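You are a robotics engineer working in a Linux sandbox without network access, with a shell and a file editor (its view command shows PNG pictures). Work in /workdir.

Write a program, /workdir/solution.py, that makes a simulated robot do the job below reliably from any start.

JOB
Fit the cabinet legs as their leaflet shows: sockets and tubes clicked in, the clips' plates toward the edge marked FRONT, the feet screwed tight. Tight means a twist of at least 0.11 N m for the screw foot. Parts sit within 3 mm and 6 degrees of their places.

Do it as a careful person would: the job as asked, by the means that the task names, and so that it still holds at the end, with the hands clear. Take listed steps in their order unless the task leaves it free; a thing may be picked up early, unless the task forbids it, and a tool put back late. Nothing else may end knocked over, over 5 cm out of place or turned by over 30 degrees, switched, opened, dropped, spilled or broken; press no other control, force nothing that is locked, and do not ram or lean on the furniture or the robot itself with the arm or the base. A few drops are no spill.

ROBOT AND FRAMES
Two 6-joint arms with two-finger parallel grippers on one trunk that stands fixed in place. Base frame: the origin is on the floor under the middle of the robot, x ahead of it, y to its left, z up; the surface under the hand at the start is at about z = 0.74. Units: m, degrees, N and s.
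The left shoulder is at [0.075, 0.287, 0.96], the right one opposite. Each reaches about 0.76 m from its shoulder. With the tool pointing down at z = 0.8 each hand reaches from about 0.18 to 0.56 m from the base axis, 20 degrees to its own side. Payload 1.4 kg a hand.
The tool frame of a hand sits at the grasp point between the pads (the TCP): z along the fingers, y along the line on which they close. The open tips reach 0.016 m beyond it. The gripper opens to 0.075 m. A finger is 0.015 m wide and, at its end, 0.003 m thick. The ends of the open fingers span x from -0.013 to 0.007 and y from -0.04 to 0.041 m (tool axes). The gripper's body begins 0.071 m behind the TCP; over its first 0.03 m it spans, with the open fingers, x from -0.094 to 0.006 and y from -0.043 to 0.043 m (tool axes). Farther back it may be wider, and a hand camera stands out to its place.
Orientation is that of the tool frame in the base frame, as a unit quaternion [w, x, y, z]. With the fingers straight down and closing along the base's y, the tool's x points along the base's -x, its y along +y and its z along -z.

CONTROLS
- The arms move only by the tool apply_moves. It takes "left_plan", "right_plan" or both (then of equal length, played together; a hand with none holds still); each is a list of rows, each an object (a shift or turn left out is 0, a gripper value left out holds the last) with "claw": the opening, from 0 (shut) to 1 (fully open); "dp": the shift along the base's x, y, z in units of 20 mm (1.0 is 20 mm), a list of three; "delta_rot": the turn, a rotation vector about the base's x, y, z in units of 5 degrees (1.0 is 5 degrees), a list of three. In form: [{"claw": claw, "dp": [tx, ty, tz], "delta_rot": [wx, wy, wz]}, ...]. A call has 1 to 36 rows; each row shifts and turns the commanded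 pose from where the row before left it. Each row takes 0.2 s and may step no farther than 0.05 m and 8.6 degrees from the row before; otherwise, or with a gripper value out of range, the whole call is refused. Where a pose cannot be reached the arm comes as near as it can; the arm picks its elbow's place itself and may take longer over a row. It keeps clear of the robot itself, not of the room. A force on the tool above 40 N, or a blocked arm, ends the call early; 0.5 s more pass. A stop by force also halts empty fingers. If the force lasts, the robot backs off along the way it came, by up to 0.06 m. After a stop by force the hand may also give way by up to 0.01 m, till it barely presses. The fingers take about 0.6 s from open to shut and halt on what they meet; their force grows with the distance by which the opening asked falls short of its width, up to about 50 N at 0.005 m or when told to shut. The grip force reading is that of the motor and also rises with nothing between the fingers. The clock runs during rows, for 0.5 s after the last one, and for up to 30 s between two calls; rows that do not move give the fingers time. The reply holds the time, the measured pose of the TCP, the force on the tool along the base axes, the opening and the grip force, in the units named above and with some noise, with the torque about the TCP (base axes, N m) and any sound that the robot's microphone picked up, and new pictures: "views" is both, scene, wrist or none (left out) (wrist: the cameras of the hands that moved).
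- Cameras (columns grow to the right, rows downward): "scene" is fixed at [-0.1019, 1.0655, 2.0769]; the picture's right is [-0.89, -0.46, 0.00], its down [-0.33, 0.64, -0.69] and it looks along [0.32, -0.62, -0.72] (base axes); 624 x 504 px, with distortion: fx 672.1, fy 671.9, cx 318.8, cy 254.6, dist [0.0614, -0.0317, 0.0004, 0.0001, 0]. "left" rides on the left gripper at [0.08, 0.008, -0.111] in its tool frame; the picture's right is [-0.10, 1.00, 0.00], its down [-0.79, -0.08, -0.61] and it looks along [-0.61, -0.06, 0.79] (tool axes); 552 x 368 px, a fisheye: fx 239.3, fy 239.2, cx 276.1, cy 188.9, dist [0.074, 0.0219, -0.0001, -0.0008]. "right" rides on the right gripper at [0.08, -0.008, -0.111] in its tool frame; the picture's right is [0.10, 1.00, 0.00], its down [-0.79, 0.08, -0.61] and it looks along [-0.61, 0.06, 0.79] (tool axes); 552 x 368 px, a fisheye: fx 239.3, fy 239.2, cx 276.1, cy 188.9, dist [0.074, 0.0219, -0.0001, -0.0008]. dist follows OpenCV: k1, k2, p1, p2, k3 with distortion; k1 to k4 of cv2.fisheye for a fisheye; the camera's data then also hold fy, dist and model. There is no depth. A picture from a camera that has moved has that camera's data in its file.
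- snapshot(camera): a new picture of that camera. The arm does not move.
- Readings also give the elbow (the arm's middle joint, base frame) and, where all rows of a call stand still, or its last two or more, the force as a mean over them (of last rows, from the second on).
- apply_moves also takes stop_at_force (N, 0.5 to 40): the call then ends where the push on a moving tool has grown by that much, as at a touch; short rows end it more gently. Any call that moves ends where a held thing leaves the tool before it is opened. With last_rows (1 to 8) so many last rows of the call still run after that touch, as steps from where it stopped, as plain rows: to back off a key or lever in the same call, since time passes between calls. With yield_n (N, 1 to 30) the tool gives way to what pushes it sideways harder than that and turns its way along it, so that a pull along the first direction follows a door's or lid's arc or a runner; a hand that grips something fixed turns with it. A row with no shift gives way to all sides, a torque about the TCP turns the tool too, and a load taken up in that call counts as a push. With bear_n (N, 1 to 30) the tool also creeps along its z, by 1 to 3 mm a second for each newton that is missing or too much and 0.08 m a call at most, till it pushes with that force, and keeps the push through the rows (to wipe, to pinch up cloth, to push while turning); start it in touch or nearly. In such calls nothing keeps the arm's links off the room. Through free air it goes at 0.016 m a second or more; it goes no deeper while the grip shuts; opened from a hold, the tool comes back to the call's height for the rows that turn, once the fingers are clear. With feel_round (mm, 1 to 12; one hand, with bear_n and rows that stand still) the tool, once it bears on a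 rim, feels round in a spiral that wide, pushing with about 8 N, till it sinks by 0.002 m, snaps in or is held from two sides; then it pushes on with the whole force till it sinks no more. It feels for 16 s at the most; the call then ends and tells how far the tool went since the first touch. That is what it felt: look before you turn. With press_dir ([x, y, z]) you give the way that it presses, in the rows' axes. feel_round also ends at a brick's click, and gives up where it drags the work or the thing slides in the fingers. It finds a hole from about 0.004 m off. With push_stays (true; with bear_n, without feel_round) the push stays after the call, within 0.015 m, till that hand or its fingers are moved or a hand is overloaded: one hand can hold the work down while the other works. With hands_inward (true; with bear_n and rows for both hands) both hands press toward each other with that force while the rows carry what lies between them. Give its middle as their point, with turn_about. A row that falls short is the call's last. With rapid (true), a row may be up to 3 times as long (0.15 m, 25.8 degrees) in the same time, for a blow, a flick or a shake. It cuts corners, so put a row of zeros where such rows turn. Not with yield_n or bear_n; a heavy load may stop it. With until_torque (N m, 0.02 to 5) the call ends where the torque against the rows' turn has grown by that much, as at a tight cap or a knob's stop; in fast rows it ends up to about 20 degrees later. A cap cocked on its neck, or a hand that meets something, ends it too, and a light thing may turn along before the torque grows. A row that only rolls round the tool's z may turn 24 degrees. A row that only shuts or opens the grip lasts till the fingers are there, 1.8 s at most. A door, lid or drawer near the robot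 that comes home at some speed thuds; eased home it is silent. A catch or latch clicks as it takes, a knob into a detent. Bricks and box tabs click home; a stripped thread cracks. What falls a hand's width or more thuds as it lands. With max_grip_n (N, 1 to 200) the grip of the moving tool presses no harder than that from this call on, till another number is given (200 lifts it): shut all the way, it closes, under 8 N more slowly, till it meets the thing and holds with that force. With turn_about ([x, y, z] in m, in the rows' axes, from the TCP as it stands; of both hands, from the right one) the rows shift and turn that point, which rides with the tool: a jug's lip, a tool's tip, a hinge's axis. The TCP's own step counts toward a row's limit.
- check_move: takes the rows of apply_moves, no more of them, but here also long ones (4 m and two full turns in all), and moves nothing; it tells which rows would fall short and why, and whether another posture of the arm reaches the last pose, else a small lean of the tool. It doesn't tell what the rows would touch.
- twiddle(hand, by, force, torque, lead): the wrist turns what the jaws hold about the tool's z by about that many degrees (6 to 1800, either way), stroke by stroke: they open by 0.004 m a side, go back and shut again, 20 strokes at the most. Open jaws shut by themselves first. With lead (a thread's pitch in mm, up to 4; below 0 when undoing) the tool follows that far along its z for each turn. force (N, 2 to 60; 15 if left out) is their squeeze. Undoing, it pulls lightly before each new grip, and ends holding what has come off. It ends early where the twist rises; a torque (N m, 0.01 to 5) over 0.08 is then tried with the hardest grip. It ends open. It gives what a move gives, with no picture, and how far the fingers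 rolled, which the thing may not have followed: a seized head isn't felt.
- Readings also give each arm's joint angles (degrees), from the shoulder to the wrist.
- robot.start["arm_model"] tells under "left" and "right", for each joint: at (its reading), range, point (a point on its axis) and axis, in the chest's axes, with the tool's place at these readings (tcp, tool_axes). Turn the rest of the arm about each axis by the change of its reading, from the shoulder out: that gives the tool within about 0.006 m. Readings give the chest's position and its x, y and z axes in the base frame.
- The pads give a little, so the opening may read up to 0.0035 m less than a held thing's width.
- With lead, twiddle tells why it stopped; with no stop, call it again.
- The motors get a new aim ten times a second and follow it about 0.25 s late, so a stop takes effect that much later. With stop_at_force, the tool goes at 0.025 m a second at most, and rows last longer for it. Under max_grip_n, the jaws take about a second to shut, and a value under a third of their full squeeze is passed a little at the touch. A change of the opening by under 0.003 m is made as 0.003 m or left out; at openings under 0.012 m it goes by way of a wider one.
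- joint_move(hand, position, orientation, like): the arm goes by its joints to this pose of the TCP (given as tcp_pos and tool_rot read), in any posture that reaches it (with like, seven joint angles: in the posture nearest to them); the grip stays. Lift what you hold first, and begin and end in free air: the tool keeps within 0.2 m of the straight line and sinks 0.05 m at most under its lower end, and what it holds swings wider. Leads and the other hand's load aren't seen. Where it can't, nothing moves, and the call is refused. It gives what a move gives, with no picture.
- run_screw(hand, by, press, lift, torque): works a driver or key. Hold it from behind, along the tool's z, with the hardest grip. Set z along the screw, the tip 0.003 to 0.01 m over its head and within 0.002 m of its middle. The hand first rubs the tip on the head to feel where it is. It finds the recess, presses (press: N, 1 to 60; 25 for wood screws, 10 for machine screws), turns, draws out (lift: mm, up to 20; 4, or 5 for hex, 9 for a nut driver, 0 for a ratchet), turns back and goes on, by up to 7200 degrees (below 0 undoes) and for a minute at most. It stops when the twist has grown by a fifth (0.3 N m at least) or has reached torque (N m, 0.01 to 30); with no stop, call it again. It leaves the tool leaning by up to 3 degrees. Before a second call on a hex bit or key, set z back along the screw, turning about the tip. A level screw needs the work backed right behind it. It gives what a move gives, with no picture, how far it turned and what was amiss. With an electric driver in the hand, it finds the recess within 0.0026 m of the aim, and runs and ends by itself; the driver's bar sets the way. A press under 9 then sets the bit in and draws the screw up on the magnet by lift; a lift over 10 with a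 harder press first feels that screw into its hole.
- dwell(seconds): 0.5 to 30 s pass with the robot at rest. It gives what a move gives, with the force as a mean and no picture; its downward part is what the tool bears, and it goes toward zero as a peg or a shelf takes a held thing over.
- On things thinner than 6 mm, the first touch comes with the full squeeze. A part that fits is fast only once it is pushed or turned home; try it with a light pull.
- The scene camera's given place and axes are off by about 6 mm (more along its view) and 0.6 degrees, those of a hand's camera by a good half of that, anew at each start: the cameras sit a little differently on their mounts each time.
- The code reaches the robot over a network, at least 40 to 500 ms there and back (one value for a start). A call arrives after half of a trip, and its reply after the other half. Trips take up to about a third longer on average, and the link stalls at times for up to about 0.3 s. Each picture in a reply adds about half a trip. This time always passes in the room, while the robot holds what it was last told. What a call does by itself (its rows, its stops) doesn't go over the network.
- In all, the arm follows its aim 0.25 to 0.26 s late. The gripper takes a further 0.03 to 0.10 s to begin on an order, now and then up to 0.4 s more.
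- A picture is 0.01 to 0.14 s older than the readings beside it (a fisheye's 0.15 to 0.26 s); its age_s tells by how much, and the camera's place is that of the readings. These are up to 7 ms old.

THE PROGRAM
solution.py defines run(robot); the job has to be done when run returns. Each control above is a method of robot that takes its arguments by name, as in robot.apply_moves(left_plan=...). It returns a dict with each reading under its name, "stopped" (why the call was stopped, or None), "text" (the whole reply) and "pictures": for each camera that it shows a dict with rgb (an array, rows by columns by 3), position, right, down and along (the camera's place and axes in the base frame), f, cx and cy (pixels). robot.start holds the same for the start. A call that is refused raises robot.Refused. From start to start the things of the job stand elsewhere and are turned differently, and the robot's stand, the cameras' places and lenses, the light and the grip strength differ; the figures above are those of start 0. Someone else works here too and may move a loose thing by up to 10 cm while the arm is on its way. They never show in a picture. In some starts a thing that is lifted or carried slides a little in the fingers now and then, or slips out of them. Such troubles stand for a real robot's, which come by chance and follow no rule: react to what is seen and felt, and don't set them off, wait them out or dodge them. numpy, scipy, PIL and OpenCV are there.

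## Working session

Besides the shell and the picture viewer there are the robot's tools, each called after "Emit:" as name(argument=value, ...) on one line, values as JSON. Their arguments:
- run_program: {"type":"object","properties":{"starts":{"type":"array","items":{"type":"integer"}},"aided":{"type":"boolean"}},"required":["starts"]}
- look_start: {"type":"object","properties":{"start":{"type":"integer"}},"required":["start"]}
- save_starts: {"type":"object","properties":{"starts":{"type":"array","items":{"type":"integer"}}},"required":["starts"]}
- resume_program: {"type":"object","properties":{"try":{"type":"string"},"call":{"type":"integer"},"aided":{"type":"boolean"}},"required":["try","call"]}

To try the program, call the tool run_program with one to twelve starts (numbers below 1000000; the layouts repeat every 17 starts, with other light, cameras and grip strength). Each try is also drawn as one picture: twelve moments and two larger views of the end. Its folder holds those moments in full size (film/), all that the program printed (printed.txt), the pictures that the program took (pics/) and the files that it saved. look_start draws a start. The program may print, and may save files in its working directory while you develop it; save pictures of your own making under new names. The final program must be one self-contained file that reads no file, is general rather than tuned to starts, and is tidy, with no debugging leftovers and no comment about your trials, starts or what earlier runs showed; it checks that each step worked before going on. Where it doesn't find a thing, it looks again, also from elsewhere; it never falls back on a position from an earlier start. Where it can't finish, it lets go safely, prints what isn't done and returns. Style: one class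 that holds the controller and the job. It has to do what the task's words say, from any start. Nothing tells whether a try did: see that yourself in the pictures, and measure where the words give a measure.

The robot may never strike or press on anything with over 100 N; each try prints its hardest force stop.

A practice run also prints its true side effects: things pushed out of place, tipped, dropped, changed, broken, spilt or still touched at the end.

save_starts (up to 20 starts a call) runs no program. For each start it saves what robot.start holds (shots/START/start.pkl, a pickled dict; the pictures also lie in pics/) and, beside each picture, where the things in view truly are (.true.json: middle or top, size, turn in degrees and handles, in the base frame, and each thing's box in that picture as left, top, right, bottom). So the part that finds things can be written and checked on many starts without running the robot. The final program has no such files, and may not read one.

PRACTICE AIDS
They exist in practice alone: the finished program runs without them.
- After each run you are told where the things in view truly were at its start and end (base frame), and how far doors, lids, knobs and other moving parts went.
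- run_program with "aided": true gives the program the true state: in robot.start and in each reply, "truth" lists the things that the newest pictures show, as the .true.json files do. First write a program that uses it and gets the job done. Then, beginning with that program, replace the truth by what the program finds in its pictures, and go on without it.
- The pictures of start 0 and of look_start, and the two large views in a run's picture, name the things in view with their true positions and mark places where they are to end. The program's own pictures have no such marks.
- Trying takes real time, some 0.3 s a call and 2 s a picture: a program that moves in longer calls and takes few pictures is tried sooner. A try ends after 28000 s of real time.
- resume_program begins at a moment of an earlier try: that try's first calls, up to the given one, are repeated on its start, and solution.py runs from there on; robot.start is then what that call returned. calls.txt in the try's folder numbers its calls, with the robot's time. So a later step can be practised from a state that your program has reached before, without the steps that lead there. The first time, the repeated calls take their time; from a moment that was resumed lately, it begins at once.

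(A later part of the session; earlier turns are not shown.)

View /workdir/pics/m.png

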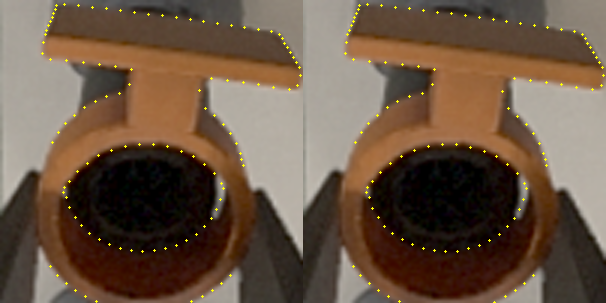

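```bash
cd /workdir && ls && wc -l src/*.py
```

```text
__pycache__
a.txt
b.txt
build.py
cal.pkl
cal1.py
cal2.py
cal3.py
cal4.py
cal5.py
cal6.py
col1.py
col2.py
col3.py
core0.py
core1.py
cv1.py
d1.py
d2.py
d3.py
d4.py
d5.py
d6.py
dev.py
dims.py
dims2.py
drv_full.py
ed.py
fake.py
full.py
grip1.py
hist.py
holes.py
k1.py
kin.py
lib.py
lint.py
mis.py
mon.log
mon.sh
mont.py
moved.py
p1.py
p2.py
p3.py
p4.py
p5.py
p6.py
p7.py
pat.py
pics
prep_sets.py
rep.py
runs
rv.py
seg.py
selfc.py
sets
shots
sol_035.py
solution.py
src
src_028
src_033
src_034
src_035
st1.py
st10.py
st11.py
st2.py
st3.py
st4.py
st5.py
st6.py
st7.py
st8.py
st9.py
start0
sup.py
t1.py
tab.py
   284 src/c1_motion.py
   218 src/c2_sight.py
   276 src/c3_find.py
   158 src/c4_plan.py
   588 src/c5_handle.py
    23 src/colour.py
   250 src/geo.py
   181 src/model.py
   103 src/shape.py
  2081 total
```

```bash
cd /workdir && cat src/c5_handle.py
```

```text
from src.colour import *


class LegFitter:

    # ------------------------------------------------------------ handling parts

    def holding(self, hand, kind):
        return abs(self.gap(hand) - PARTS[kind].width + 0.001) < 0.0035 and self.reply[hand + "_gripper_force"] > 3

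    def between_pads(self, kind, grasp):
        """The frame at the pads' touch on a held part: y the way they close, z along the part."""
        axis = unit(grasp[:3, 2] * [1, 0, 1])
        touch = apply(grasp, PARTS[kind].height * UP) * [1, 0, 1]
        return frame(touch, np.c_[np.cross([0, 1, 0], axis), [0, 1, 0], axis])

    def take(self, hand, thing):
        """Shuts the fingers on a part, which centres it between them; tells whether they hold it."""
        self.grip(hand, PARTS[thing.kind].grip)
        grasp = inverse(self.tool(hand)) @ thing.pose
        pads = self.between_pads(thing.kind, grasp)
        grasp = frame(pads[:3, 3], aligning(grasp[:3, 2], pads[:3, 2]) @ grasp[:3, :3])
        if self.holding(hand, thing.kind):
            self.held[hand] = SimpleNamespace(kind=thing.kind, grasp=grasp @ shift(z=-PARTS[thing.kind].height))
        return self.held[hand] is not None

    def let_go(self, hand, kind):
        self.open(hand, PARTS[kind].width + SLACK)
        self.rise(hand, 0.07 if kind == "clip" else RISE)

    def carried(self, hand, view):
        return SimpleNamespace(kind=self.held[hand].kind, pose=view.tool @ self.held[hand].grasp)

    def measure_load(self, hand, view, pegs=False, either=False):
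        """Measures how a part sits in the fingers, where it may have slid or swung; tells whether it is seen there."""
        load, part = self.held[hand], self.carried(hand, view)
        spread = [0.0015, 0.001, 0.0015, 0.008, 0.04, 0.06 * (load.kind == "clip")]
        pads, expected = view.tool @ self.between_pads(load.kind, load.grasp), part.pose
        support = self.match(part, [view], spread, pads, either)
        for slip in SLIPS if support < 0.5 else ():
            trial = SimpleNamespace(kind=load.kind, pose=pads @ slip @ inverse(pads) @ expected)
            fit = self.match(trial, [view], spread, pads, either)
            if fit > max(support + 0.05, 0.55):
                part, support = trial, fit
                self.log("SLIPPED", round(fit, 2), untwist(slip).round(3))  # DBG
        self.log("load", round(support, 2), self.change(view.tool @ load.grasp, part.pose))  # DBG
        if support > 0.35:
            if load.kind == "socket" and pegs:
                before = part.pose  # DBG
                self.find_pegs(part, [view], self.things(), 0.12)
                self.log("pegs %.2f %.1f" % (self.peg_scores.max(), heading(inverse(before) @ part.pose) / DEG))  # DBG
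            load.grasp = inverse(view.tool) @ part.pose
        self.keep(view, [part], pegs=True)  # DBG
        return support > 0.35

    def still_held(self, hand):
        """Tells whether the hand has its part; if that has slipped out, the hand draws back."""
        if self.held[hand] and not self.holding(hand, self.held[hand].kind):
            self.show(hand, "LOST")  # DBG
            self.doubtful = self.tool(hand)[:3, 3] * [1, 1, 0] + TABLE * UP
            self.held[hand] = None
            self.rise(hand)
            self.open(hand)
        return self.held[hand] is not None

    def glances(self, hand):
        """Yields a picture and, if that will not do, another when the arm has had time to come to rest."""
        yield self.look(hand)
        self.call("dwell", seconds=1.5)
        self.log("SECOND LOOK")  # DBG
        yield self.look(hand)

    def lower(self, hand, goal):
        """Brings the open fingers down round a part; tells whether they got there."""
        self.settle(hand, shift(z=0.025) @ goal, 0.0012)
        self.glide(hand, goal, step=0.007)
        self.log("lowered", ((self.tool(hand) - goal)[:3, 3] * 1e3).round(1))  # DBG
        return np.linalg.norm(self.tool(hand)[:3, 3] - goal[:3, 3]) < 0.0045

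    def rise(self, hand, height=RISE):
        if not self.glide(hand, shift(z=height) @ self.tool(hand)):
            self.trim(hand)

    def pick(self, plan):
        """Picks up a loose part and measures it in the fingers; tells whether the hand has it."""
        hand, thing = plan.hand, plan.thing
        self.open(hand, PARTS[thing.kind].width + SLACK)
        if not self.travel(hand, shift(z=RISE) @ thing.pose @ plan.grasp):
            return False
        turning = 0.1 * (thing.kind == "clip" or abs(thing.pose[2, 2]) < 0.95)
        screened = self.screened(hand, thing.pose @ plan.grasp)
        for view in self.glances(hand):
            before = thing.pose  # DBG
            support = self.match(thing, [view], [0.003, 0.003, 0.0007, 0.005, 0.005, turning])
            self.log("pick", hand, thing.kind, thing.pose[:3, 3], round(support, 2), self.change(before, thing.pose), "screened" * int(screened))  # DBG
            self.keep(view, [thing])  # DBG
            if support > 0.35 or screened:
                self.notice(view)
                break
        else:
            self.forget(thing)
        if self.doubtful is not None:
            return False
        if not (self.lower(hand, thing.pose @ plan.grasp) and self.take(hand, thing)):
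            self.show(hand, "PICK FAILED")  # DBG
            self.let_go(hand, thing.kind)
            self.forget(thing)
            return False
        self.loose = [other for other in self.loose if other is not thing]
        self.rise(hand)
        if self.still_held(hand) and not any(self.measure_load(hand, view, pegs=True) or screened
                                             for view in self.glances(hand)):
            self.show(hand, "UNSEEN LOAD")  # DBG
            self.glide(hand, shift(z=0.002) @ thing.pose @ plan.grasp, step=0.004)
            self.let_go(hand, thing.kind)
            self.forget(thing)
        return self.held[hand] is not None

    def nudge(self, thing):
        """Pushes a part that cannot be grasped where it lies aside with the shut fingers."""
        stroke = self.plan_nudge(thing)
        self.log("NUDGE", thing.kind, thing.pose[:3, 3], stroke and (stroke[0], stroke[1][:3, 3], stroke[2][:3, 3]))  # DBG
        if stroke is None:
            return
        hand, start, end = stroke
        self.grip(hand, 15)
        if self.travel(hand, shift(z=RISE) @ start):
            if self.lower(hand, start):
                self.glide(hand, end, step=0.004)
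                self.glide(hand, frame(0.006 * unit((start - end)[:3, 3])) @ self.tool(hand))
            self.rise(hand)
            self.forget(thing)

    def carry(self, hand, pose):
        """Takes the held part to a pose; tells whether it got there."""
        arrived = self.travel(hand, pose @ inverse(self.held[hand].grasp))
        return self.still_held(hand) and arrived

    def put_down(self, hand, pose):
        """Sets the held part down in this pose; tells whether it stands there."""
        kind = self.held[hand].kind
        if not self.carry(hand, shift(z=0.02) @ pose):
            return False
        self.measure_load(hand, self.look(hand))
        goal = pose @ inverse(self.held[hand].grasp)
        self.settle(hand, shift(z=0.005) @ goal, 0.0012)
        self.glide(hand, shift(z=-0.002) @ goal, step=0.003)
        self.state(hand, pose, "put")  # DBG
        if not self.still_held(hand):
            return False
        self.loose.append(SimpleNamespace(kind=kind, pose=pose))
        self.let_go(hand, kind)
        return True

    def unload(self, hand):
        """Puts down what a hand still holds: at a free place if there is a way to one, else on what is under it."""
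        if self.still_held(hand):
            stations = self.stations(self.held[hand].kind, 200)
            for _, pose in self.best_stations(hand, stations, np.zeros(len(stations)))[:12]:
                if self.held[hand] and self.put_down(hand, pose):
                    return
        if self.still_held(hand):
            kind, depth = self.held[hand].kind, self.tool(hand)[2, 3] - TABLE
            self.follow(hand, [shift(z=-depth) @ self.aim[hand]], stop_at_force=15)
            self.doubtful = self.tool(hand)[:3, 3] * [1, 1, 0] + TABLE * UP
            self.let_go(hand, kind)

    # ------------------------------------------------------------ fitting parts

    def sight_leg(self, hand, leg, others=(), shaded=False):
        """Measures the held part, if any, and follows the panel, at one leg in particular.
        Gives the picture and the panel's pose as seen there, or None."""
        for view in self.glances(hand):
            if self.held[hand] and not self.measure_load(hand, view, either=shaded):
                continue
            hiding = list(others) + ([self.carried(hand, view)] if self.held[hand] else [])
            panel = self.track_panel([view], hiding)
            if panel is not None:
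                move, _ = self.fit(self.assembly(panel), [view], [0.0007, 0.0007, 0.0004, 0.002, 0.002, 0.002],
                                   panel @ shift(*LEGS[leg]), self.loose + hiding, 3, 0.06)
                self.keep(view, self.assembly(move @ panel), others=hiding, at=apply(self.panel, [*LEGS[leg], 0.03]), half=75, k=2)  # DBG
                return SimpleNamespace(view=view, panel=move @ panel)
        self.log("PANEL UNSEEN")  # DBG
        self.keep(view, self.assembly(self.panel), half=150, k=1)  # DBG
        self.doubtful = self.panel[:3, 3]
        return None

    def misfit(self, hand, leg):
        """Looks how high the held part is over its seat, how far off its axis, how it leans and is turned, and how
        far aside it is if it stands on the rim."""
        seen = self.still_held(hand) and self.sight_leg(hand, leg, shaded=self.held[hand].kind == "socket")
        if not seen:
            return None
        part = self.carried(hand, seen.view)
        miss, sight = (part.pose - seen.panel @ self.seat(part.kind, leg))[:3, 3], (part.pose - seen.view.pose)[:3, 3]
        aside = miss + sight * (PARTS[part.kind].entry - miss[2]) / sight[2]
        self.log("   MISFIT", part.kind, (miss * 1e3).round(1), (aside[:2] * 1e3).round(1), "%.1f" % (wrap(heading(inverse(seen.panel) @ part.pose), np.pi / 2) / DEG), "lean %.1f" % (angle_between(part.pose[:3, 2], seen.panel[:3, 2]) / DEG))  # DBG
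        return SimpleNamespace(height=miss[2], off=np.linalg.norm(miss[:2]), aside=aside[:2], panel=seen.panel,
                               lean=angle_between(part.pose[:3, 2], seen.panel[:3, 2]),
                               righting=seen.panel[:3, :3] @ part.pose[:3, :3].T)

    def offer(self, hand, leg, spin):
        """Sets the held part into the mouth of its place; gives how it then sits, or None."""
        load, self.heard = self.held[hand], ""
        seat = self.seat(load.kind, leg) @ spin
        over = shift(z=PARTS[load.kind].entry + 0.015) @ self.panel @ seat
        seen = self.carry(hand, over) and self.sight_leg(hand, leg)
        grasps = spin @ inverse(load.grasp[None])
        if not seen or np.isinf(self.fitting_strain(hand, load.kind, leg, grasps, self.things())):
            return None
        return self.hook(hand, leg, seen.panel) if load.kind == "clip" else self.tap(hand, leg, seen.panel @ seat)

    def tap(self, hand, leg, seat):
        """Lowers a part at the likeliest spots and turns one after another, till it sinks into its place."""
        load = self.held[hand]
        entry, pegged = PARTS[load.kind].entry, load.kind == "socket"
        spots, drift = 0.0005 * np.moveaxis(np.mgrid[-9:10, -9:10, -2:3], 0, -1), np.zeros(2)
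        likeliest = -0.001 * pegged * unit(self.tool(hand)[:3, 0] * [1, 1, 0])
        chances = np.exp(-0.5 * (((spots - likeliest) / [0.0012, 0.0012, 0.0005 * pegged + 1e-5]) ** 2).sum(-1))
        for attempt in range(14):
            *aside, twisted = spots.reshape(-1, 3)[ndimage.gaussian_filter(chances, (2, 2, 0.7)).argmax()]
            start = shift(*aside - drift, entry + 0.003) @ seat @ turn(z=twisted / PEG_CIRCLE) @ inverse(load.grasp)
            self.settle(hand, start)
            self.state(hand, seat, "start %.1f %.1f %.1f" % (1e3 * aside[0], 1e3 * aside[1], twisted / PEG_CIRCLE / DEG))  # DBG
            self.glide(hand, shift(z=-0.011) @ start, step=0.002)
            self.state(hand, seat, "offered")  # DBG
            if "snap" in self.heard:
                return SimpleNamespace(height=0.0)
            miss = self.misfit(hand, leg)
            if miss and miss.height < entry - min(entry / 4, 0.003) and miss.off < 0.004:
                return miss
            self.rise(hand, 0.012)
            if miss is None or miss.off > 0.008:
                return None
            drift += np.clip(miss.aside - aside, -0.003, 0.003) * max(1 / (attempt + 1.5), 0.3)
            chances *= 1 - 0.9 * np.exp(-(((spots - [*miss.aside, twisted]) / 0.001) ** 2).sum(-1) ** 2)
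        return None

    def hook(self, hand, leg, panel):
        """Tilts a clip, lets the low side of its ring down beside the tube, draws it against the tube and swings
        the rest of the ring down over the rim; if that fails, from another side."""
        load, part = self.held[hand], PARTS["clip"]
        sides, tried = turn(z=np.arange(8) * np.pi / 4)[:, None], np.zeros(8)
        for _ in range(6):
            seat = panel @ self.seat("clip", leg)
            tools = seat @ shift(z=part.entry) @ sides @ HOOKING @ inverse(sides) @ inverse(load.grasp)
            cost = tried + self.strain(hand, tools[:, 1], part.width, self.things(), 0.015)
            cost = cost + getattr(self, "shun", 0)  # DBG
            if np.isinf(cost.min()):
                return None
            side = cost.argmin()
            self.side = side  # DBG
            self.settle(hand, tools[side, 0], 0.001)
            for tool in tools[side, 1:]:
                self.state(hand, seat, "hook %d" % side)  # DBG
                self.glide(hand, tool, step=0.002)
            self.state(hand, seat, "offered")  # DBG
            miss = self.misfit(hand, leg)
            if miss and miss.height + BORE * np.sin(miss.lean) < part.entry - 0.0015 and miss.off < 0.003:
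                return miss
            self.rise(hand, 0.015)
            if miss is None:
                return None
            panel, tried[side] = miss.panel, tried[side] + 2
        return None

    def press(self, hand, goal, forces):
        """Pushes the tool toward a pose harder and harder, till something clicks; gives the last force as it reads."""
        for force in forces:
            if "snap" in self.heard or self.glide(hand, goal, force, step=0.004):
                break
            self.state(hand, goal @ (self.held[hand].grasp if self.held[hand] else np.eye(4)), "push %d" % force)  # DBG
        return self.reply[hand + "_force"][2]

    def push_home(self, hand, leg, miss, most):
        """Slides the held part down bit by bit and pushes it home with at most so many newtons.
< truncated lines 277-286 >
...l(hand) - goal)[2, 3]
            forces = [] if stopped else forces[int(before - height < 0.003):]
        force = self.press(hand, goal, [] if height > 0.011 else forces if kind in CLICKING else forces[:3])
        self.glide(hand, shift(z=0.003) @ self.tool(hand))
        if "snap" not in self.heard:
            miss = self.misfit(hand, leg)
            height = miss.height if miss else min(height, PARTS[kind].stays)
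        if "snap" in self.heard or (most == PUSHES[-1] and force > 27 and height < HOME):
            self.fast.add((kind, leg))
            return 0.0
        return height

    def release(self, hand, leg, height):
        """Lets the held part go in its place and looks how it sits; one that is not far enough in is lifted off."""
        if not self.still_held(hand):
            return
        kind = self.held[hand].kind
        if height > PARTS[kind].stays:
            self.rise(hand, PARTS[kind].entry + 0.012 - height)
            self.still_held(hand)
        else:
            self.fitted[kind, leg] = shift(z=height) @ self.seat(kind, leg)
            self.let_go(hand, kind)
            self.inspect(hand, kind, leg)

    def inspect(self, hand, kind, leg):
        """Looks how a fitted part sits; gives its pose as seen, or None."""
        seat = self.fitted.pop((kind, leg))
        seen = self.sight_leg(hand, leg, [SimpleNamespace(kind=kind, pose=self.panel @ seat)])
        if seen and self.measure_fitted(kind, leg, seat, seen.panel, [seen.view]) > 0.35:
            return seen.panel @ self.fitted[kind, leg]
        self.fitted[kind, leg] = seat
        self.unsure.add(leg)
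        return None

    def measure_fitted(self, kind, leg, seat, panel, views):
        """Records how a part sits that should be at this seat; tells how well the pictures show it."""
        part, loose = SimpleNamespace(kind=kind, pose=panel @ seat), float(kind == "clip")
        support = self.match(part, views, [0.0005, 0.0005, 0.004] + [0.005 + 0.03 * loose] * 2 + [0.1 * loose])
        self.log("INSPECT" if len(views) == 1 else "REVIEW", kind, leg, round(support, 2), self.change(panel @ self.seat(kind, leg), part.pose))  # DBG
        self.keep(views[0], [part], others=self.assembly(panel)) if views else None  # DBG
        pose = inverse(panel) @ part.pose if support > 0.35 else seat
        self.fitted[kind, leg] = shift(*LEGS[leg], pose[2, 3]) @ turn(z=heading(pose) * loose)
        self.leaning[kind, leg] = angle_between(pose[:3, 2], UP)
        if self.height(kind, leg) > 0.003:
            self.fast.discard((kind, leg))
        return support

    def install(self, hand, leg, spin):
        """Sets the held part into its place and, but for a foot, pushes it home. A socket, which is held aslant
        to show its pegs, gets only a moderate push in this grasp."""
        kind, grasp = self.held[hand].kind, self.held[hand].grasp
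        self.fast.discard((kind, leg))
        miss = self.offer(hand, leg, spin)
        if miss and kind == "foot":
            self.release(hand, leg, miss.height)
        elif miss:
            self.release(hand, leg, self.push_home(hand, leg, miss, 18 if kind == "socket" else PUSHES[-1]))
        if self.held[hand]:
            self.mishaps[hand].append(self.panel @ self.seat(kind, leg) @ spin @ inverse(grasp))

    def reach_for(self, hand, kind, leg, grasp):
        """Brings the open fingers round a part that is in its place; gives the part's pose, or None.
        Should it have to be done again, another grasp is preferred."""
        goal = self.panel @ self.fitted[kind, leg] @ grasp
        self.mishaps[hand].append(goal)
        self.open(hand, PARTS[kind].width + SLACK)
        if not self.travel(hand, shift(z=0.07 if kind == "clip" else RISE) @ goal):
            return None
        pose = self.inspect(hand, kind, leg)
        if pose is None or self.lower(hand, pose @ grasp):
            return pose
        self.let_go(hand, kind)
        return None

    def reseat(self, kind, leg):
        """Grips a part that is in its place but not home, from as straight above as may be, and pushes it again."""
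        seat, grasps = self.fitted.pop((kind, leg)), GRASPS[kind][0]
        costs = np.array([self.fitting_strain(hand, kind, leg, grasps, self.things(), UPRIGHT) for hand in HANDS])
        side, best = np.unravel_index(costs.argmin(), costs.shape)
        hand, self.fitted[kind, leg] = HANDS[side], seat
        pose = self.reach_for(hand, kind, leg, grasps[best]) if np.isfinite(costs.min()) else None
        self.log("RESEAT", kind, leg, hand, pose is not None, "%.1f %.0f" % (costs.min(), np.arctan2(-grasps[best][2, 0], -grasps[best][2, 2]) / DEG))  # DBG
        if pose is None:
            return
        self.heard = ""
        if not self.take(hand, SimpleNamespace(kind=kind, pose=pose)):
            self.let_go(hand, kind)
            self.unsure.add(leg)
            return
        del self.fitted[kind, leg]
        miss = self.misfit(hand, leg)
        self.release(hand, leg, self.push_home(hand, leg, miss, PUSHES[-1]) if miss else 0.002)
        self.unload(hand)

    def stroke(self, hand, tools, heights, grip, push):
        """Grips a foot and turns it through the tool's poses, near its seat step by step till it resists.
        Gives the last step and whether it resisted; the fingers open before anything can turn it back."""
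        self.settle(hand, tools[1], 0.0015)
        free, step, resistance = self.reply[hand + "_torque"][2], 1, 0.0
        self.grip(hand, grip)
        ahead = tools[2:][heights[2:] > 0.0012]
        if len(ahead) and self.holding(hand, "foot"):
            self.steer(hand, ahead, push, until_torque=0.3)
            step = np.argmin(np.linalg.norm(tools[:, :3, 1] - self.tool(hand)[:3, 1], axis=1))
        seen = []  # DBG
        while step + 1 < len(tools) and resistance < 0.35 and self.holding(hand, "foot"):
            step += 1
            if self.steer(hand, tools[step][None], push):
                break
            resistance = max(resistance + self.reply[hand + "_torque"][2] - free - 0.1, 0)
            seen.append(self.reply[hand + "_torque"][2])  # DBG
        self.log("   TURN h %.1f" % (heights[0] * 1e3), step * 8, "free", free, self.reply[hand + "_torque"][2], seen, self.reply[hand + "_force"], resistance >= 0.35 or None)  # DBG
        self.open(hand, PARTS["foot"].width + SLACK)
        return step, resistance >= 0.35

    def screw(self, leg):
        """Turns a foot stroke by stroke, till it is down and resists two grips running."""
        hand, grasps = self.longest_stroke(leg)
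        foot = hand and self.reach_for(hand, "foot", leg, grasps[0])
        if foot is None:
            return
        angles = STROKE_STEP * np.maximum(np.arange(len(grasps)) - 1, 0)
        self.log("stroke", hand, round(angles[-1] / DEG), round(np.arctan2(-grasps[0, 2, 0], -grasps[0, 2, 2]) / DEG))  # DBG
        resisted, seated = False, 0.0
        for count in range(6 + int(11 * np.pi / angles[-1])):
            height = self.height("foot", leg)
            drops = np.minimum(PITCH * angles / (2 * np.pi), max(height, 0))
            push = min(4 + 2 * count, 12) if height > THREAD - 0.0015 else 2
            step, resists = self.stroke(hand, shift(z=-drops) @ foot @ grasps, height - drops,
                                        min(15 + 1.5 * max(seated - 3, 0), 30), push)
            self.fitted["foot", leg] = self.fitted["foot", leg] @ shift(z=-drops[step])
            if self.steer(hand, shift(z=-drops[step]) @ foot @ grasps[step::-1]):
                break
            self.trim(hand)
            foot = self.inspect(hand, "foot", leg)
            if foot is None:
                break
            down = self.height("foot", leg) < 0.002
            if down and resists and resisted and angles[step] < 50 * DEG:
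                self.fast.add(("foot", leg))
                break
            resisted, seated = resists, seated + down * angles[step]
        else:
            self.log("STALLED", leg)  # DBG
            self.unsure.add(leg)
            self.heard = ""
            self.grip(hand, PARTS["foot"].grip)
            self.press(hand, self.tool(hand), PUSHES[:-1] if self.holding(hand, "foot") else ())
            self.glide(hand, shift(z=0.003) @ self.tool(hand))
        self.let_go(hand, "foot")

    # ------------------------------------------------------------ the job

    def height(self, kind, leg):
        """How far a fitted part was last seen over its seat."""
        return self.fitted[kind, leg][2, 3] - PARTS[kind].seat

    def done(self, kind, leg):
        if (kind, leg) not in self.fitted:
            return False
        if kind != "clip":
            return (kind, leg) in self.fast
        turned = np.hypot(heading(self.fitted[kind, leg]), self.leaning.get((kind, leg), 0.0))
        return self.height(kind, leg) < 0.002 and turned < 3.5 * DEG

    def undone(self, kind):
        """The legs that still want work on a part, the farthest first."""
        legs = [leg for leg in range(COUNTS[kind]) if not self.done(kind, leg)]
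        return sorted(legs, key=lambda leg: -apply(self.panel, [*LEGS[leg], 0])[0])

    def bring(self, kind, leg):
        """Picks up a part, and fits it or puts it where it can be grasped better; tells whether there was a way."""
        plan = self.plan(kind, leg, 45) or self.plan(kind, leg, 150)
        self.log("plan", kind, leg, plan and "%s %.1f %.0f" % (plan.hand, plan.cost, np.arctan2(-plan.grasp[2, 0], -plan.grasp[2, 2]) / DEG))  # DBG
        if plan is None:
            return False
        hand = plan.hand
        if not self.pick(plan):
            self.mishaps[hand].append(plan.thing.pose @ plan.grasp)
            return True
        stations = self.best_stations(hand, plan.stations, plan.onward)
        for _ in range(2):
            cost, spin = self.best_fitting(hand, leg) if self.held[hand] else (np.inf, None)
            if cost < (stations[0][0] if stations else np.inf):
                self.install(hand, leg, spin)
            if self.held[hand] and self.doubtful is not None:
                self.search()
                stations = []
        for _, pose in stations[:8]:
            if self.held[hand]:
                self.put_down(hand, pose)
        self.unload(hand)
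        return True

    def fit_all(self, kind):
        """Works on the parts of one kind till all are home; tells whether they are."""
        setbacks, self.mishaps = 0, {hand: [] for hand in HANDS}
        for _ in range(15 * COUNTS[kind]):
            if self.doubtful is not None:
                self.search()
            if self.unsure:
                self.review(sorted(self.unsure))
                continue
            legs = self.undone(kind)
            if not legs or setbacks > 9 or self.reply["time_s"] > TIME_LIMIT:
                break
            leg = legs[setbacks % len(legs)]
            self.mark(kind, leg)  # DBG
            if (kind, leg) in self.fitted:
                if kind == "foot":
                    self.screw(leg)
                else:
                    self.reseat(kind, leg)
                setbacks += not self.done(kind, leg)
            elif not self.bring(kind, leg):
                setbacks += 1
                cramped = [thing for thing in self.loose
                           if thing.kind == kind and self.picking_strain(thing, thing.pose) > 3 / setbacks]
                if cramped:
                    self.nudge(cramped[setbacks % len(cramped)])
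                elif self.missing(kind):
                    self.doubtful = self.panel[:3, 3]
        return not self.undone(kind)

    def prepare(self):
        """Finds the panel, calibrates both arms against it, and finds the parts and what else is on the table."""
        if not self.find_panel():
            return False
        for hand in HANDS:
            if not self.calibrate(hand):
                return False
            self.survey(hand)
        for hand in HANDS * 2:
            if self.face_front():
                break
            ends = np.vstack([apply(side, LABEL) for side in (self.panel, self.panel @ turn(z=np.pi))])
            list(self.look_around(hand, ends, 3))
        else:
            return False
        self.balance_colours()
        votes, weight = self.votes(self.views)
        self.map_table(votes, weight)
        self.find_things(self.views, votes)
        self.map_heights(votes, weight)
        self.views = []
        self.log("found", {kind: self.missing(kind) for kind in COUNTS}, [round(float(t.support), 2) for t in self.loose])  # DBG
        if any(map(self.missing, ORDER)):
            self.doubtful = self.panel[:3, 3]
        return True

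    def review(self, legs):
        """Looks at legs from both sides and measures their parts anew; gives up those that are not there."""
        self.unsure = set()
        points = apply(self.panel, np.c_[LEGS[legs], [0.04] * len(legs)])
        views = [view for hand in HANDS for view in self.look_around(hand, points, 4)]
        panel = self.track_panel(views)
        if panel is None:
            self.doubtful = self.panel[:3, 3]
            return
        for leg in legs:
            topmost = True
            for kind in [kind for kind in ORDER[::-1] if (kind, leg) in self.fitted]:
                seat = self.fitted.pop((kind, leg))
                best = self.best_views(views, SimpleNamespace(kind=kind, pose=panel @ seat), 5)
                topmost &= self.measure_fitted(kind, leg, seat, panel, best) < 0.25 and len(best) > 2
                if topmost:
                    del self.fitted[kind, leg]
                    self.fast.discard((kind, leg))
                    self.doubtful = apply(panel, seat[:3, 3])

    def leave(self):
        """Lets go of all, takes the hands clear and says what is not done."""
        for hand in HANDS:
            self.unload(hand)
            if self.gap(hand) < 0.04:
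                self.open(hand)
            if not self.park(hand):
                self.rise(hand, 0.06)
                self.park(hand)
        self.log("END", {kind: self.undone(kind) for kind in ORDER})  # DBG
        left = [f"{kind} of the {LEG_NAMES[leg]} leg" for kind in ORDER for leg in range(COUNTS[kind])
                if not self.done(kind, leg)]
        print("Not done: " + ", ".join(left) if left else "All four legs are fitted and tight.")

    def fit_kit(self):
        """Fits the kinds of part in the leaflet's order, each only when those before it are home."""
        return all(self.fit_all(kind) for kind in ORDER)

    def run(self):
        try:
            if not self.prepare():
                print("The panel or its front edge was not found.")
            elif self.fit_kit():
                self.review([0, 1, 2, 3])
                self.fit_kit()
        except (self.robot.Refused, ValueError) as error:
            print("Could not go on:", error)
        self.leave()


def run(robot):
    LegFitter(robot).run()
```

```bash
cd /workdir && sed -n 272,292p src/c5_handle.py; cat src/model.py
```

```text
            self.state(hand, goal @ (self.held[hand].grasp if self.held[hand] else np.eye(4)), "push %d" % force)  # DBG
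        return self.reply[hand + "_force"][2]

    def push_home(self, hand, leg, miss, most):
        """Slides the held part down bit by bit and pushes it home with at most so many newtons.
        Gives how far it then is over its seat."""
        kind = self.held[hand].kind
        axis = frame((self.tool(hand) @ self.held[hand].grasp)[:3, 3])
        righting = miss.righting if kind == "clip" else np.eye(3)
        goal = axis @ frame(-miss.height * UP, righting) @ inverse(axis) @ self.tool(hand)
        height, forces = miss.height, [force for force in PUSHES if force <= most]
        while height > 0.011 and forces and forces[0] <= 24:
            stopped = self.glide(hand, shift(z=height - 0.008) @ goal, forces[0], step=0.004)
            self.state(hand, axis @ shift(z=-miss.height), "slide %d" % forces[0])  # DBG
            before, height = height, (self.tool(hand) - goal)[2, 3]
            forces = [] if stopped else forces[int(before - height < 0.003):]
        force = self.press(hand, goal, [] if height > 0.011 else forces if kind in CLICKING else forces[:3])
        self.glide(hand, shift(z=0.003) @ self.tool(hand))
        if "snap" not in self.heard:
            miss = self.misfit(hand, leg)
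            height = miss.height if miss else min(height, PARTS[kind].stays)
from src.shape import *


def distance(solids, points):
    """How far points are from the solids; negative inside. Bores count as filled."""
    nearest = np.full(points.shape[:-1], np.inf)
    for solid in solids:
        if solid[0] == "box":
            gap = np.maximum(solid[1] - points, points - solid[2])
        else:
            _, x, y, radius, _, low, high = solid
            gap = np.stack([np.hypot(points[..., 0] - x, points[..., 1] - y) - radius,
                            np.maximum(low - points[..., 2], points[..., 2] - high)], -1)
        nearest = np.minimum(nearest, np.linalg.norm(np.maximum(gap, 0), axis=-1) + np.minimum(gap.max(-1), 0))
    return nearest


def surface(solids):
    """Points spread over the outside of the solids."""
    points = []
    for solid in solids:
        if solid[0] == "box":
            points += itertools.product(*zip(solid[1], solid[2]))
            continue
        _, x, y, radius, _, low, high = solid
        for a in np.linspace(0, 2 * np.pi, 4 if radius < 0.005 else 12, endpoint=False):
            points += [(x + radius * np.cos(a), y + radius * np.sin(a), z)
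                       for z in np.linspace(low, high, 2 + int((high - low) / 0.03))]
    return np.array(points)


# ---------------------------------------------------------------- the kit and the gripper (mm)

TABLE = 0.74
PANEL_TOP = TABLE + 0.018
LEGS = np.array([[-0.125, -0.072], [0.125, -0.072], [-0.125, 0.072], [0.125, 0.072]])  # the front pair first
LEG_NAMES = ("first front", "second front", "first back", "second back")
PEGS = np.array([[-0.014, -0.014], [-0.014, 0.014], [0.014, -0.014], [0.014, 0.014]])
HOLES = np.c_[(LEGS[:, None] + PEGS).reshape(-1, 2), np.zeros(16)]
LABEL = np.array(list(itertools.product((-0.05, -0.045, 0.045, 0.05), (-0.107, -0.099, -0.091), [0])))

SOLIDS = {
    "socket": [cylinder(29, 9, 13), cylinder(18.85, 13, 37.6)]
    + [cylinder(4.4, 0, 9, x=x, y=y) for x, y in 1000 * PEGS],
    "tube": [cylinder(13.8, 0, 23), cylinder(15.85, 23, 84.3)],
    "clip": [cylinder(20.9, 0, 15.7, 16.6), box((-5.7, 5.7), (-32.3, -20), (0, 15.7)),
             box((-20.7, 20.7), (-35.8, -32.3), (0, 21.7))],
    "foot": [cylinder(9, 0, 25), cylinder(23.85, 25, 36.8)],
    "panel": [box((-170.2, 170.2), (-118.3, 118.3), (-17, 0))],
    "block": [box((-60, 60), (-60, 60), (0, 26.5))]}
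RINGS = {"socket": [(0.0142, 0.0376 * UP)], "tube": [(0.0105, 0.0843 * UP)], "foot": [(0.0188, 0.0378 * UP)],
         "panel": [(0.0047, hole) for hole in HOLES]}
COLOURS = ("grey", "orange", "wood", "white", "green")
COLOUR = {"socket": "grey", "tube": "grey", "foot": "grey", "clip": "orange", "block": "wood", "panel": "white"}
SURFACES = {kind: surface(solids) for kind, solids in SOLIDS.items()}
CORES = {kind: np.vstack([points, (points + points.mean(0)) / 2]) for kind, points in SURFACES.items()}


def resting(kind, x=0.0, y=0.0, lift=0.0):
    """The pose of a thing turned by so many degrees, lying on a level surface with its middle over the origin."""
    pose = turn(x * DEG, y * DEG)
    points = apply(pose, SURFACES[kind])
    return shift(*-points.mean(0)[:2], lift - points[:, 2].min()) @ pose


# The ways each thing can lie, the proper one first, and in how many headings to look for it.
RESTS = {"block": [(resting("block"), 25)],
         "socket": [(resting("socket"), 1), (resting("socket", 112), 12), (resting("socket", 180), 1)],
         "tube": [(resting("tube"), 1), (resting("tube", 90), 24)],
         "foot": [(resting("foot"), 1), (resting("foot", 59), 12), (resting("foot", 90), 12),
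                  (resting("foot", 180), 1), (resting("foot", lift=0.007), 1)],
         "clip": [(resting("clip"), 24), (resting("clip", 174), 24), (resting("clip", 90), 12),
                  (resting("clip", y=90), 12), (resting("clip", y=-90), 12)]}
ORDER = ("socket", "tube", "clip", "foot")
CLICKING = ("socket", "tube")
COUNTS = {"socket": 4, "tube": 4, "foot": 4, "clip": 2, "block": 1}

# Sections of a finger: place along it, its two edges and its thickness.
FINGER = np.array([[16, -2, 7, 3], [0, -13, 7, 6], [-20, -30, 7, 11], [-40, -56, 7, 18],
                   [-55, -85, 7, 25], [-71, -90, 7, 25]]) / 1000
ROBOT_STAND = [box((-100, 163), (-435, 435), (813, 851))] + [
    cylinder(56, 851, 990, x=60, y=y) for y in (-300, 300)]


def hand_spheres(gap):
    """Middles and radii of spheres that fill out the gripper at this opening, in the tool frame."""
    spheres = []
    for z in np.array([16, 8, 0, -10, -20, -30, -40, -47, -55, -71]) / 1000:
        low, high, thick = (np.interp(-z, -FINGER[:, 0], FINGER[:, k]) for k in (1, 2, 3))
        section = [(x, y, 0) for x in (low, high) for y in (0, thick)]
        section += [(x, thick / 2, thick / 2) for x in np.linspace(
            low + thick / 2, high - thick / 2, int((high - low) / max(thick, 0.008)) + 1)]
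        spheres += [(x, side * (gap / 2 + y), z, radius) for x, y, radius in section for side in (-1, 1)]
    spheres += [(x, y, -0.088, 0.019) for x in np.linspace(-0.08, -0.008, 4) for y in np.linspace(-0.034, 0.034, 4)]
    spheres += [(-0.044, 0, z, 0.038) for z in (-0.125, -0.166)]
    spheres += [(x, 0, -0.135, 0.014) for x in (0, 0.03, 0.055)] + [(0.085, 0, -0.122, 0.024)]
    return np.array(spheres)


def hand_mask(lens, mount, gap):
    """Where a hand's camera sees its own gripper, or nothing."""
    rows, columns = np.mgrid[:lens["size"][0], :lens["size"][1]]
    mask = (np.hypot(columns - lens["cx"], rows - lens["cy"]) > 1.15 * lens["f"]).astype(np.uint8)
    mask[:2] = mask[-2:] = 1
    hulls = [list(itertools.product((-0.094, 0.006), (-0.05, 0, 0.05), (-0.066, -0.13)))]
    for side, i in itertools.product((-1, 1), range(len(FINGER) - 1)):
        hulls.append([(x, side * (gap / 2 + y), z) for z, low, high, thick in FINGER[i:i + 2]
                      for x in (low, high) for y in (0, thick)])
    for hull in hulls:
        corners = project(lens, apply(inverse(mount), hull)).round().astype(np.int32)
        cv2.fillConvexPoly(mask, cv2.convexHull(corners), 1)
    return cv2.dilate(mask, np.ones((7, 7), np.uint8)).astype(np.float32)


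def tool_pose(place, yaw=0.0, lean=0.0):
    """The tool at a place; with a lean the fingers point away from the camera's side."""
    return frame(place) @ turn(z=yaw) @ turn(y=-np.asarray(lean)) @ FINGERS_DOWN


# ---------------------------------------------------------------- the table as a grid

CELL = 0.005
MAP_CORNER = np.array([0.1, -0.8, TABLE + CELL / 2])
SPACE = (MAP_CORNER + CELL * np.moveaxis(np.mgrid[:150, :280, :22], 0, -1)).astype(np.float32)
MAP = SPACE[:, :, 0].astype(float)


# ---------------------------------------------------------------- handling

HOME = 0.0012  # a part that is no higher over its seat is home
UPRIGHT = (-22, 10, 52)  # the least, the best and the greatest lean of the tool for a push, in degrees

# How each part is held and fitted: the width between the pads, the height of their touch on the part and how far
# beyond the TCP it lies, the grip; its turns that look the same; the height of its seat over the panel; how far
# over the seat it first meets its place, and how far over it it may be let go; the tool's leans in fitting it.
PARTS = {
    "socket": SimpleNamespace(width=0.0377, height=0.030, beyond=0.007, grip=50, symmetry=4, seat=-0.009,
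                              entry=0.009, stays=0.007, leans=(18, 35, 52)),
    "tube": SimpleNamespace(width=0.0317, height=0.068, beyond=0.005, grip=50, symmetry=24, seat=0.005,
                            entry=0.0235, stays=0.018, leans=UPRIGHT),
    "clip": SimpleNamespace(width=0.0418, height=0.011, beyond=0.0105, grip=50, symmetry=1, seat=0.0286,
                            entry=0.0607, stays=0.056, leans=(-22, 10, 42)),
    "foot": SimpleNamespace(width=0.0477, height=0.031, beyond=0.009, grip=30, symmetry=24, seat=0.0702,
                            entry=0.019, stays=0.017, leans=(-22, 5, 52))}
OPEN = 0.075
SLACK = 0.018  # the fingers open by so much more than a part's width
RISE = 0.035  # the hand comes and goes so high over its work
PEG_CIRCLE = 0.02  # the radius on which a socket's pegs stand
PUSHES = (6, 12, 18, 24, 29, 34)  # the steps in which a push grows, in newtons
PITCH = 0.003
THREAD = 0.012  # a foot that is set into its tube stands so far over its seat
STROKE_STEP = 8 * DEG
TIME_LIMIT = 6000  # no new step is begun after so many seconds
STIFFNESS = np.array([300, 300, 160, 11, 11, 8])  # of the joints, N m per radian
DRAG = np.array([0.05, 0.23, 0.13, 0.44, 0.51, 0.55]) * DEG  # how far friction holds each joint behind its aim

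# How a part may have slid along its axis and swung between the pads.
SLIPS = [turn(y=swing * DEG) @ shift(z=slide / 1000) for slide in (0, -5, 5, -10, -15) for swing in (0, -9, 9, -18, 18)]

# The stages in which a clip's ring is hooked over the rim of a tube: its tilt, and how far outside the tube and how
# far under the rim the low side of its bore is led.
BORE = 0.0166
HOOKING = np.array([shift(0.01585 + outside, 0, -under) @ turn(y=tilt * DEG) @ shift(x=-BORE)
                    for tilt, outside, under in ((15, 0.004, -0.003), (15, 0.004, 0.003), (15, -0.005, 0.003),
                                                 (0, -0.003, 0.007))])


def grasps_of(kind):
    """Poses of the tool in a part's frame, and a number that grasps share if the part's symmetry makes them alike."""
    part = PARTS[kind]
    around, lean = np.mgrid[:24, -15:16].reshape(2, -1)
    tools = tool_pose(part.height * UP, around * 15 * DEG, lean * 10 * DEG) @ shift(-0.001, 0, -part.beyond)
    able = np.full(len(tools), True)
    for gap, least in ((part.width + 0.004, 0.0015), (part.width + SLACK, 0.004)):
        spheres = hand_spheres(gap)
        able &= (distance(SOLIDS[kind], apply(tools, spheres[:, :3])) - spheres[:, 3]).min(1) > least
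    families = np.unique((around % (24 // part.symmetry) + 24 * lean)[able], return_inverse=True)[1]
    return tools[able], families


GRASPS = {kind: grasps_of(kind) for kind in PARTS}
```

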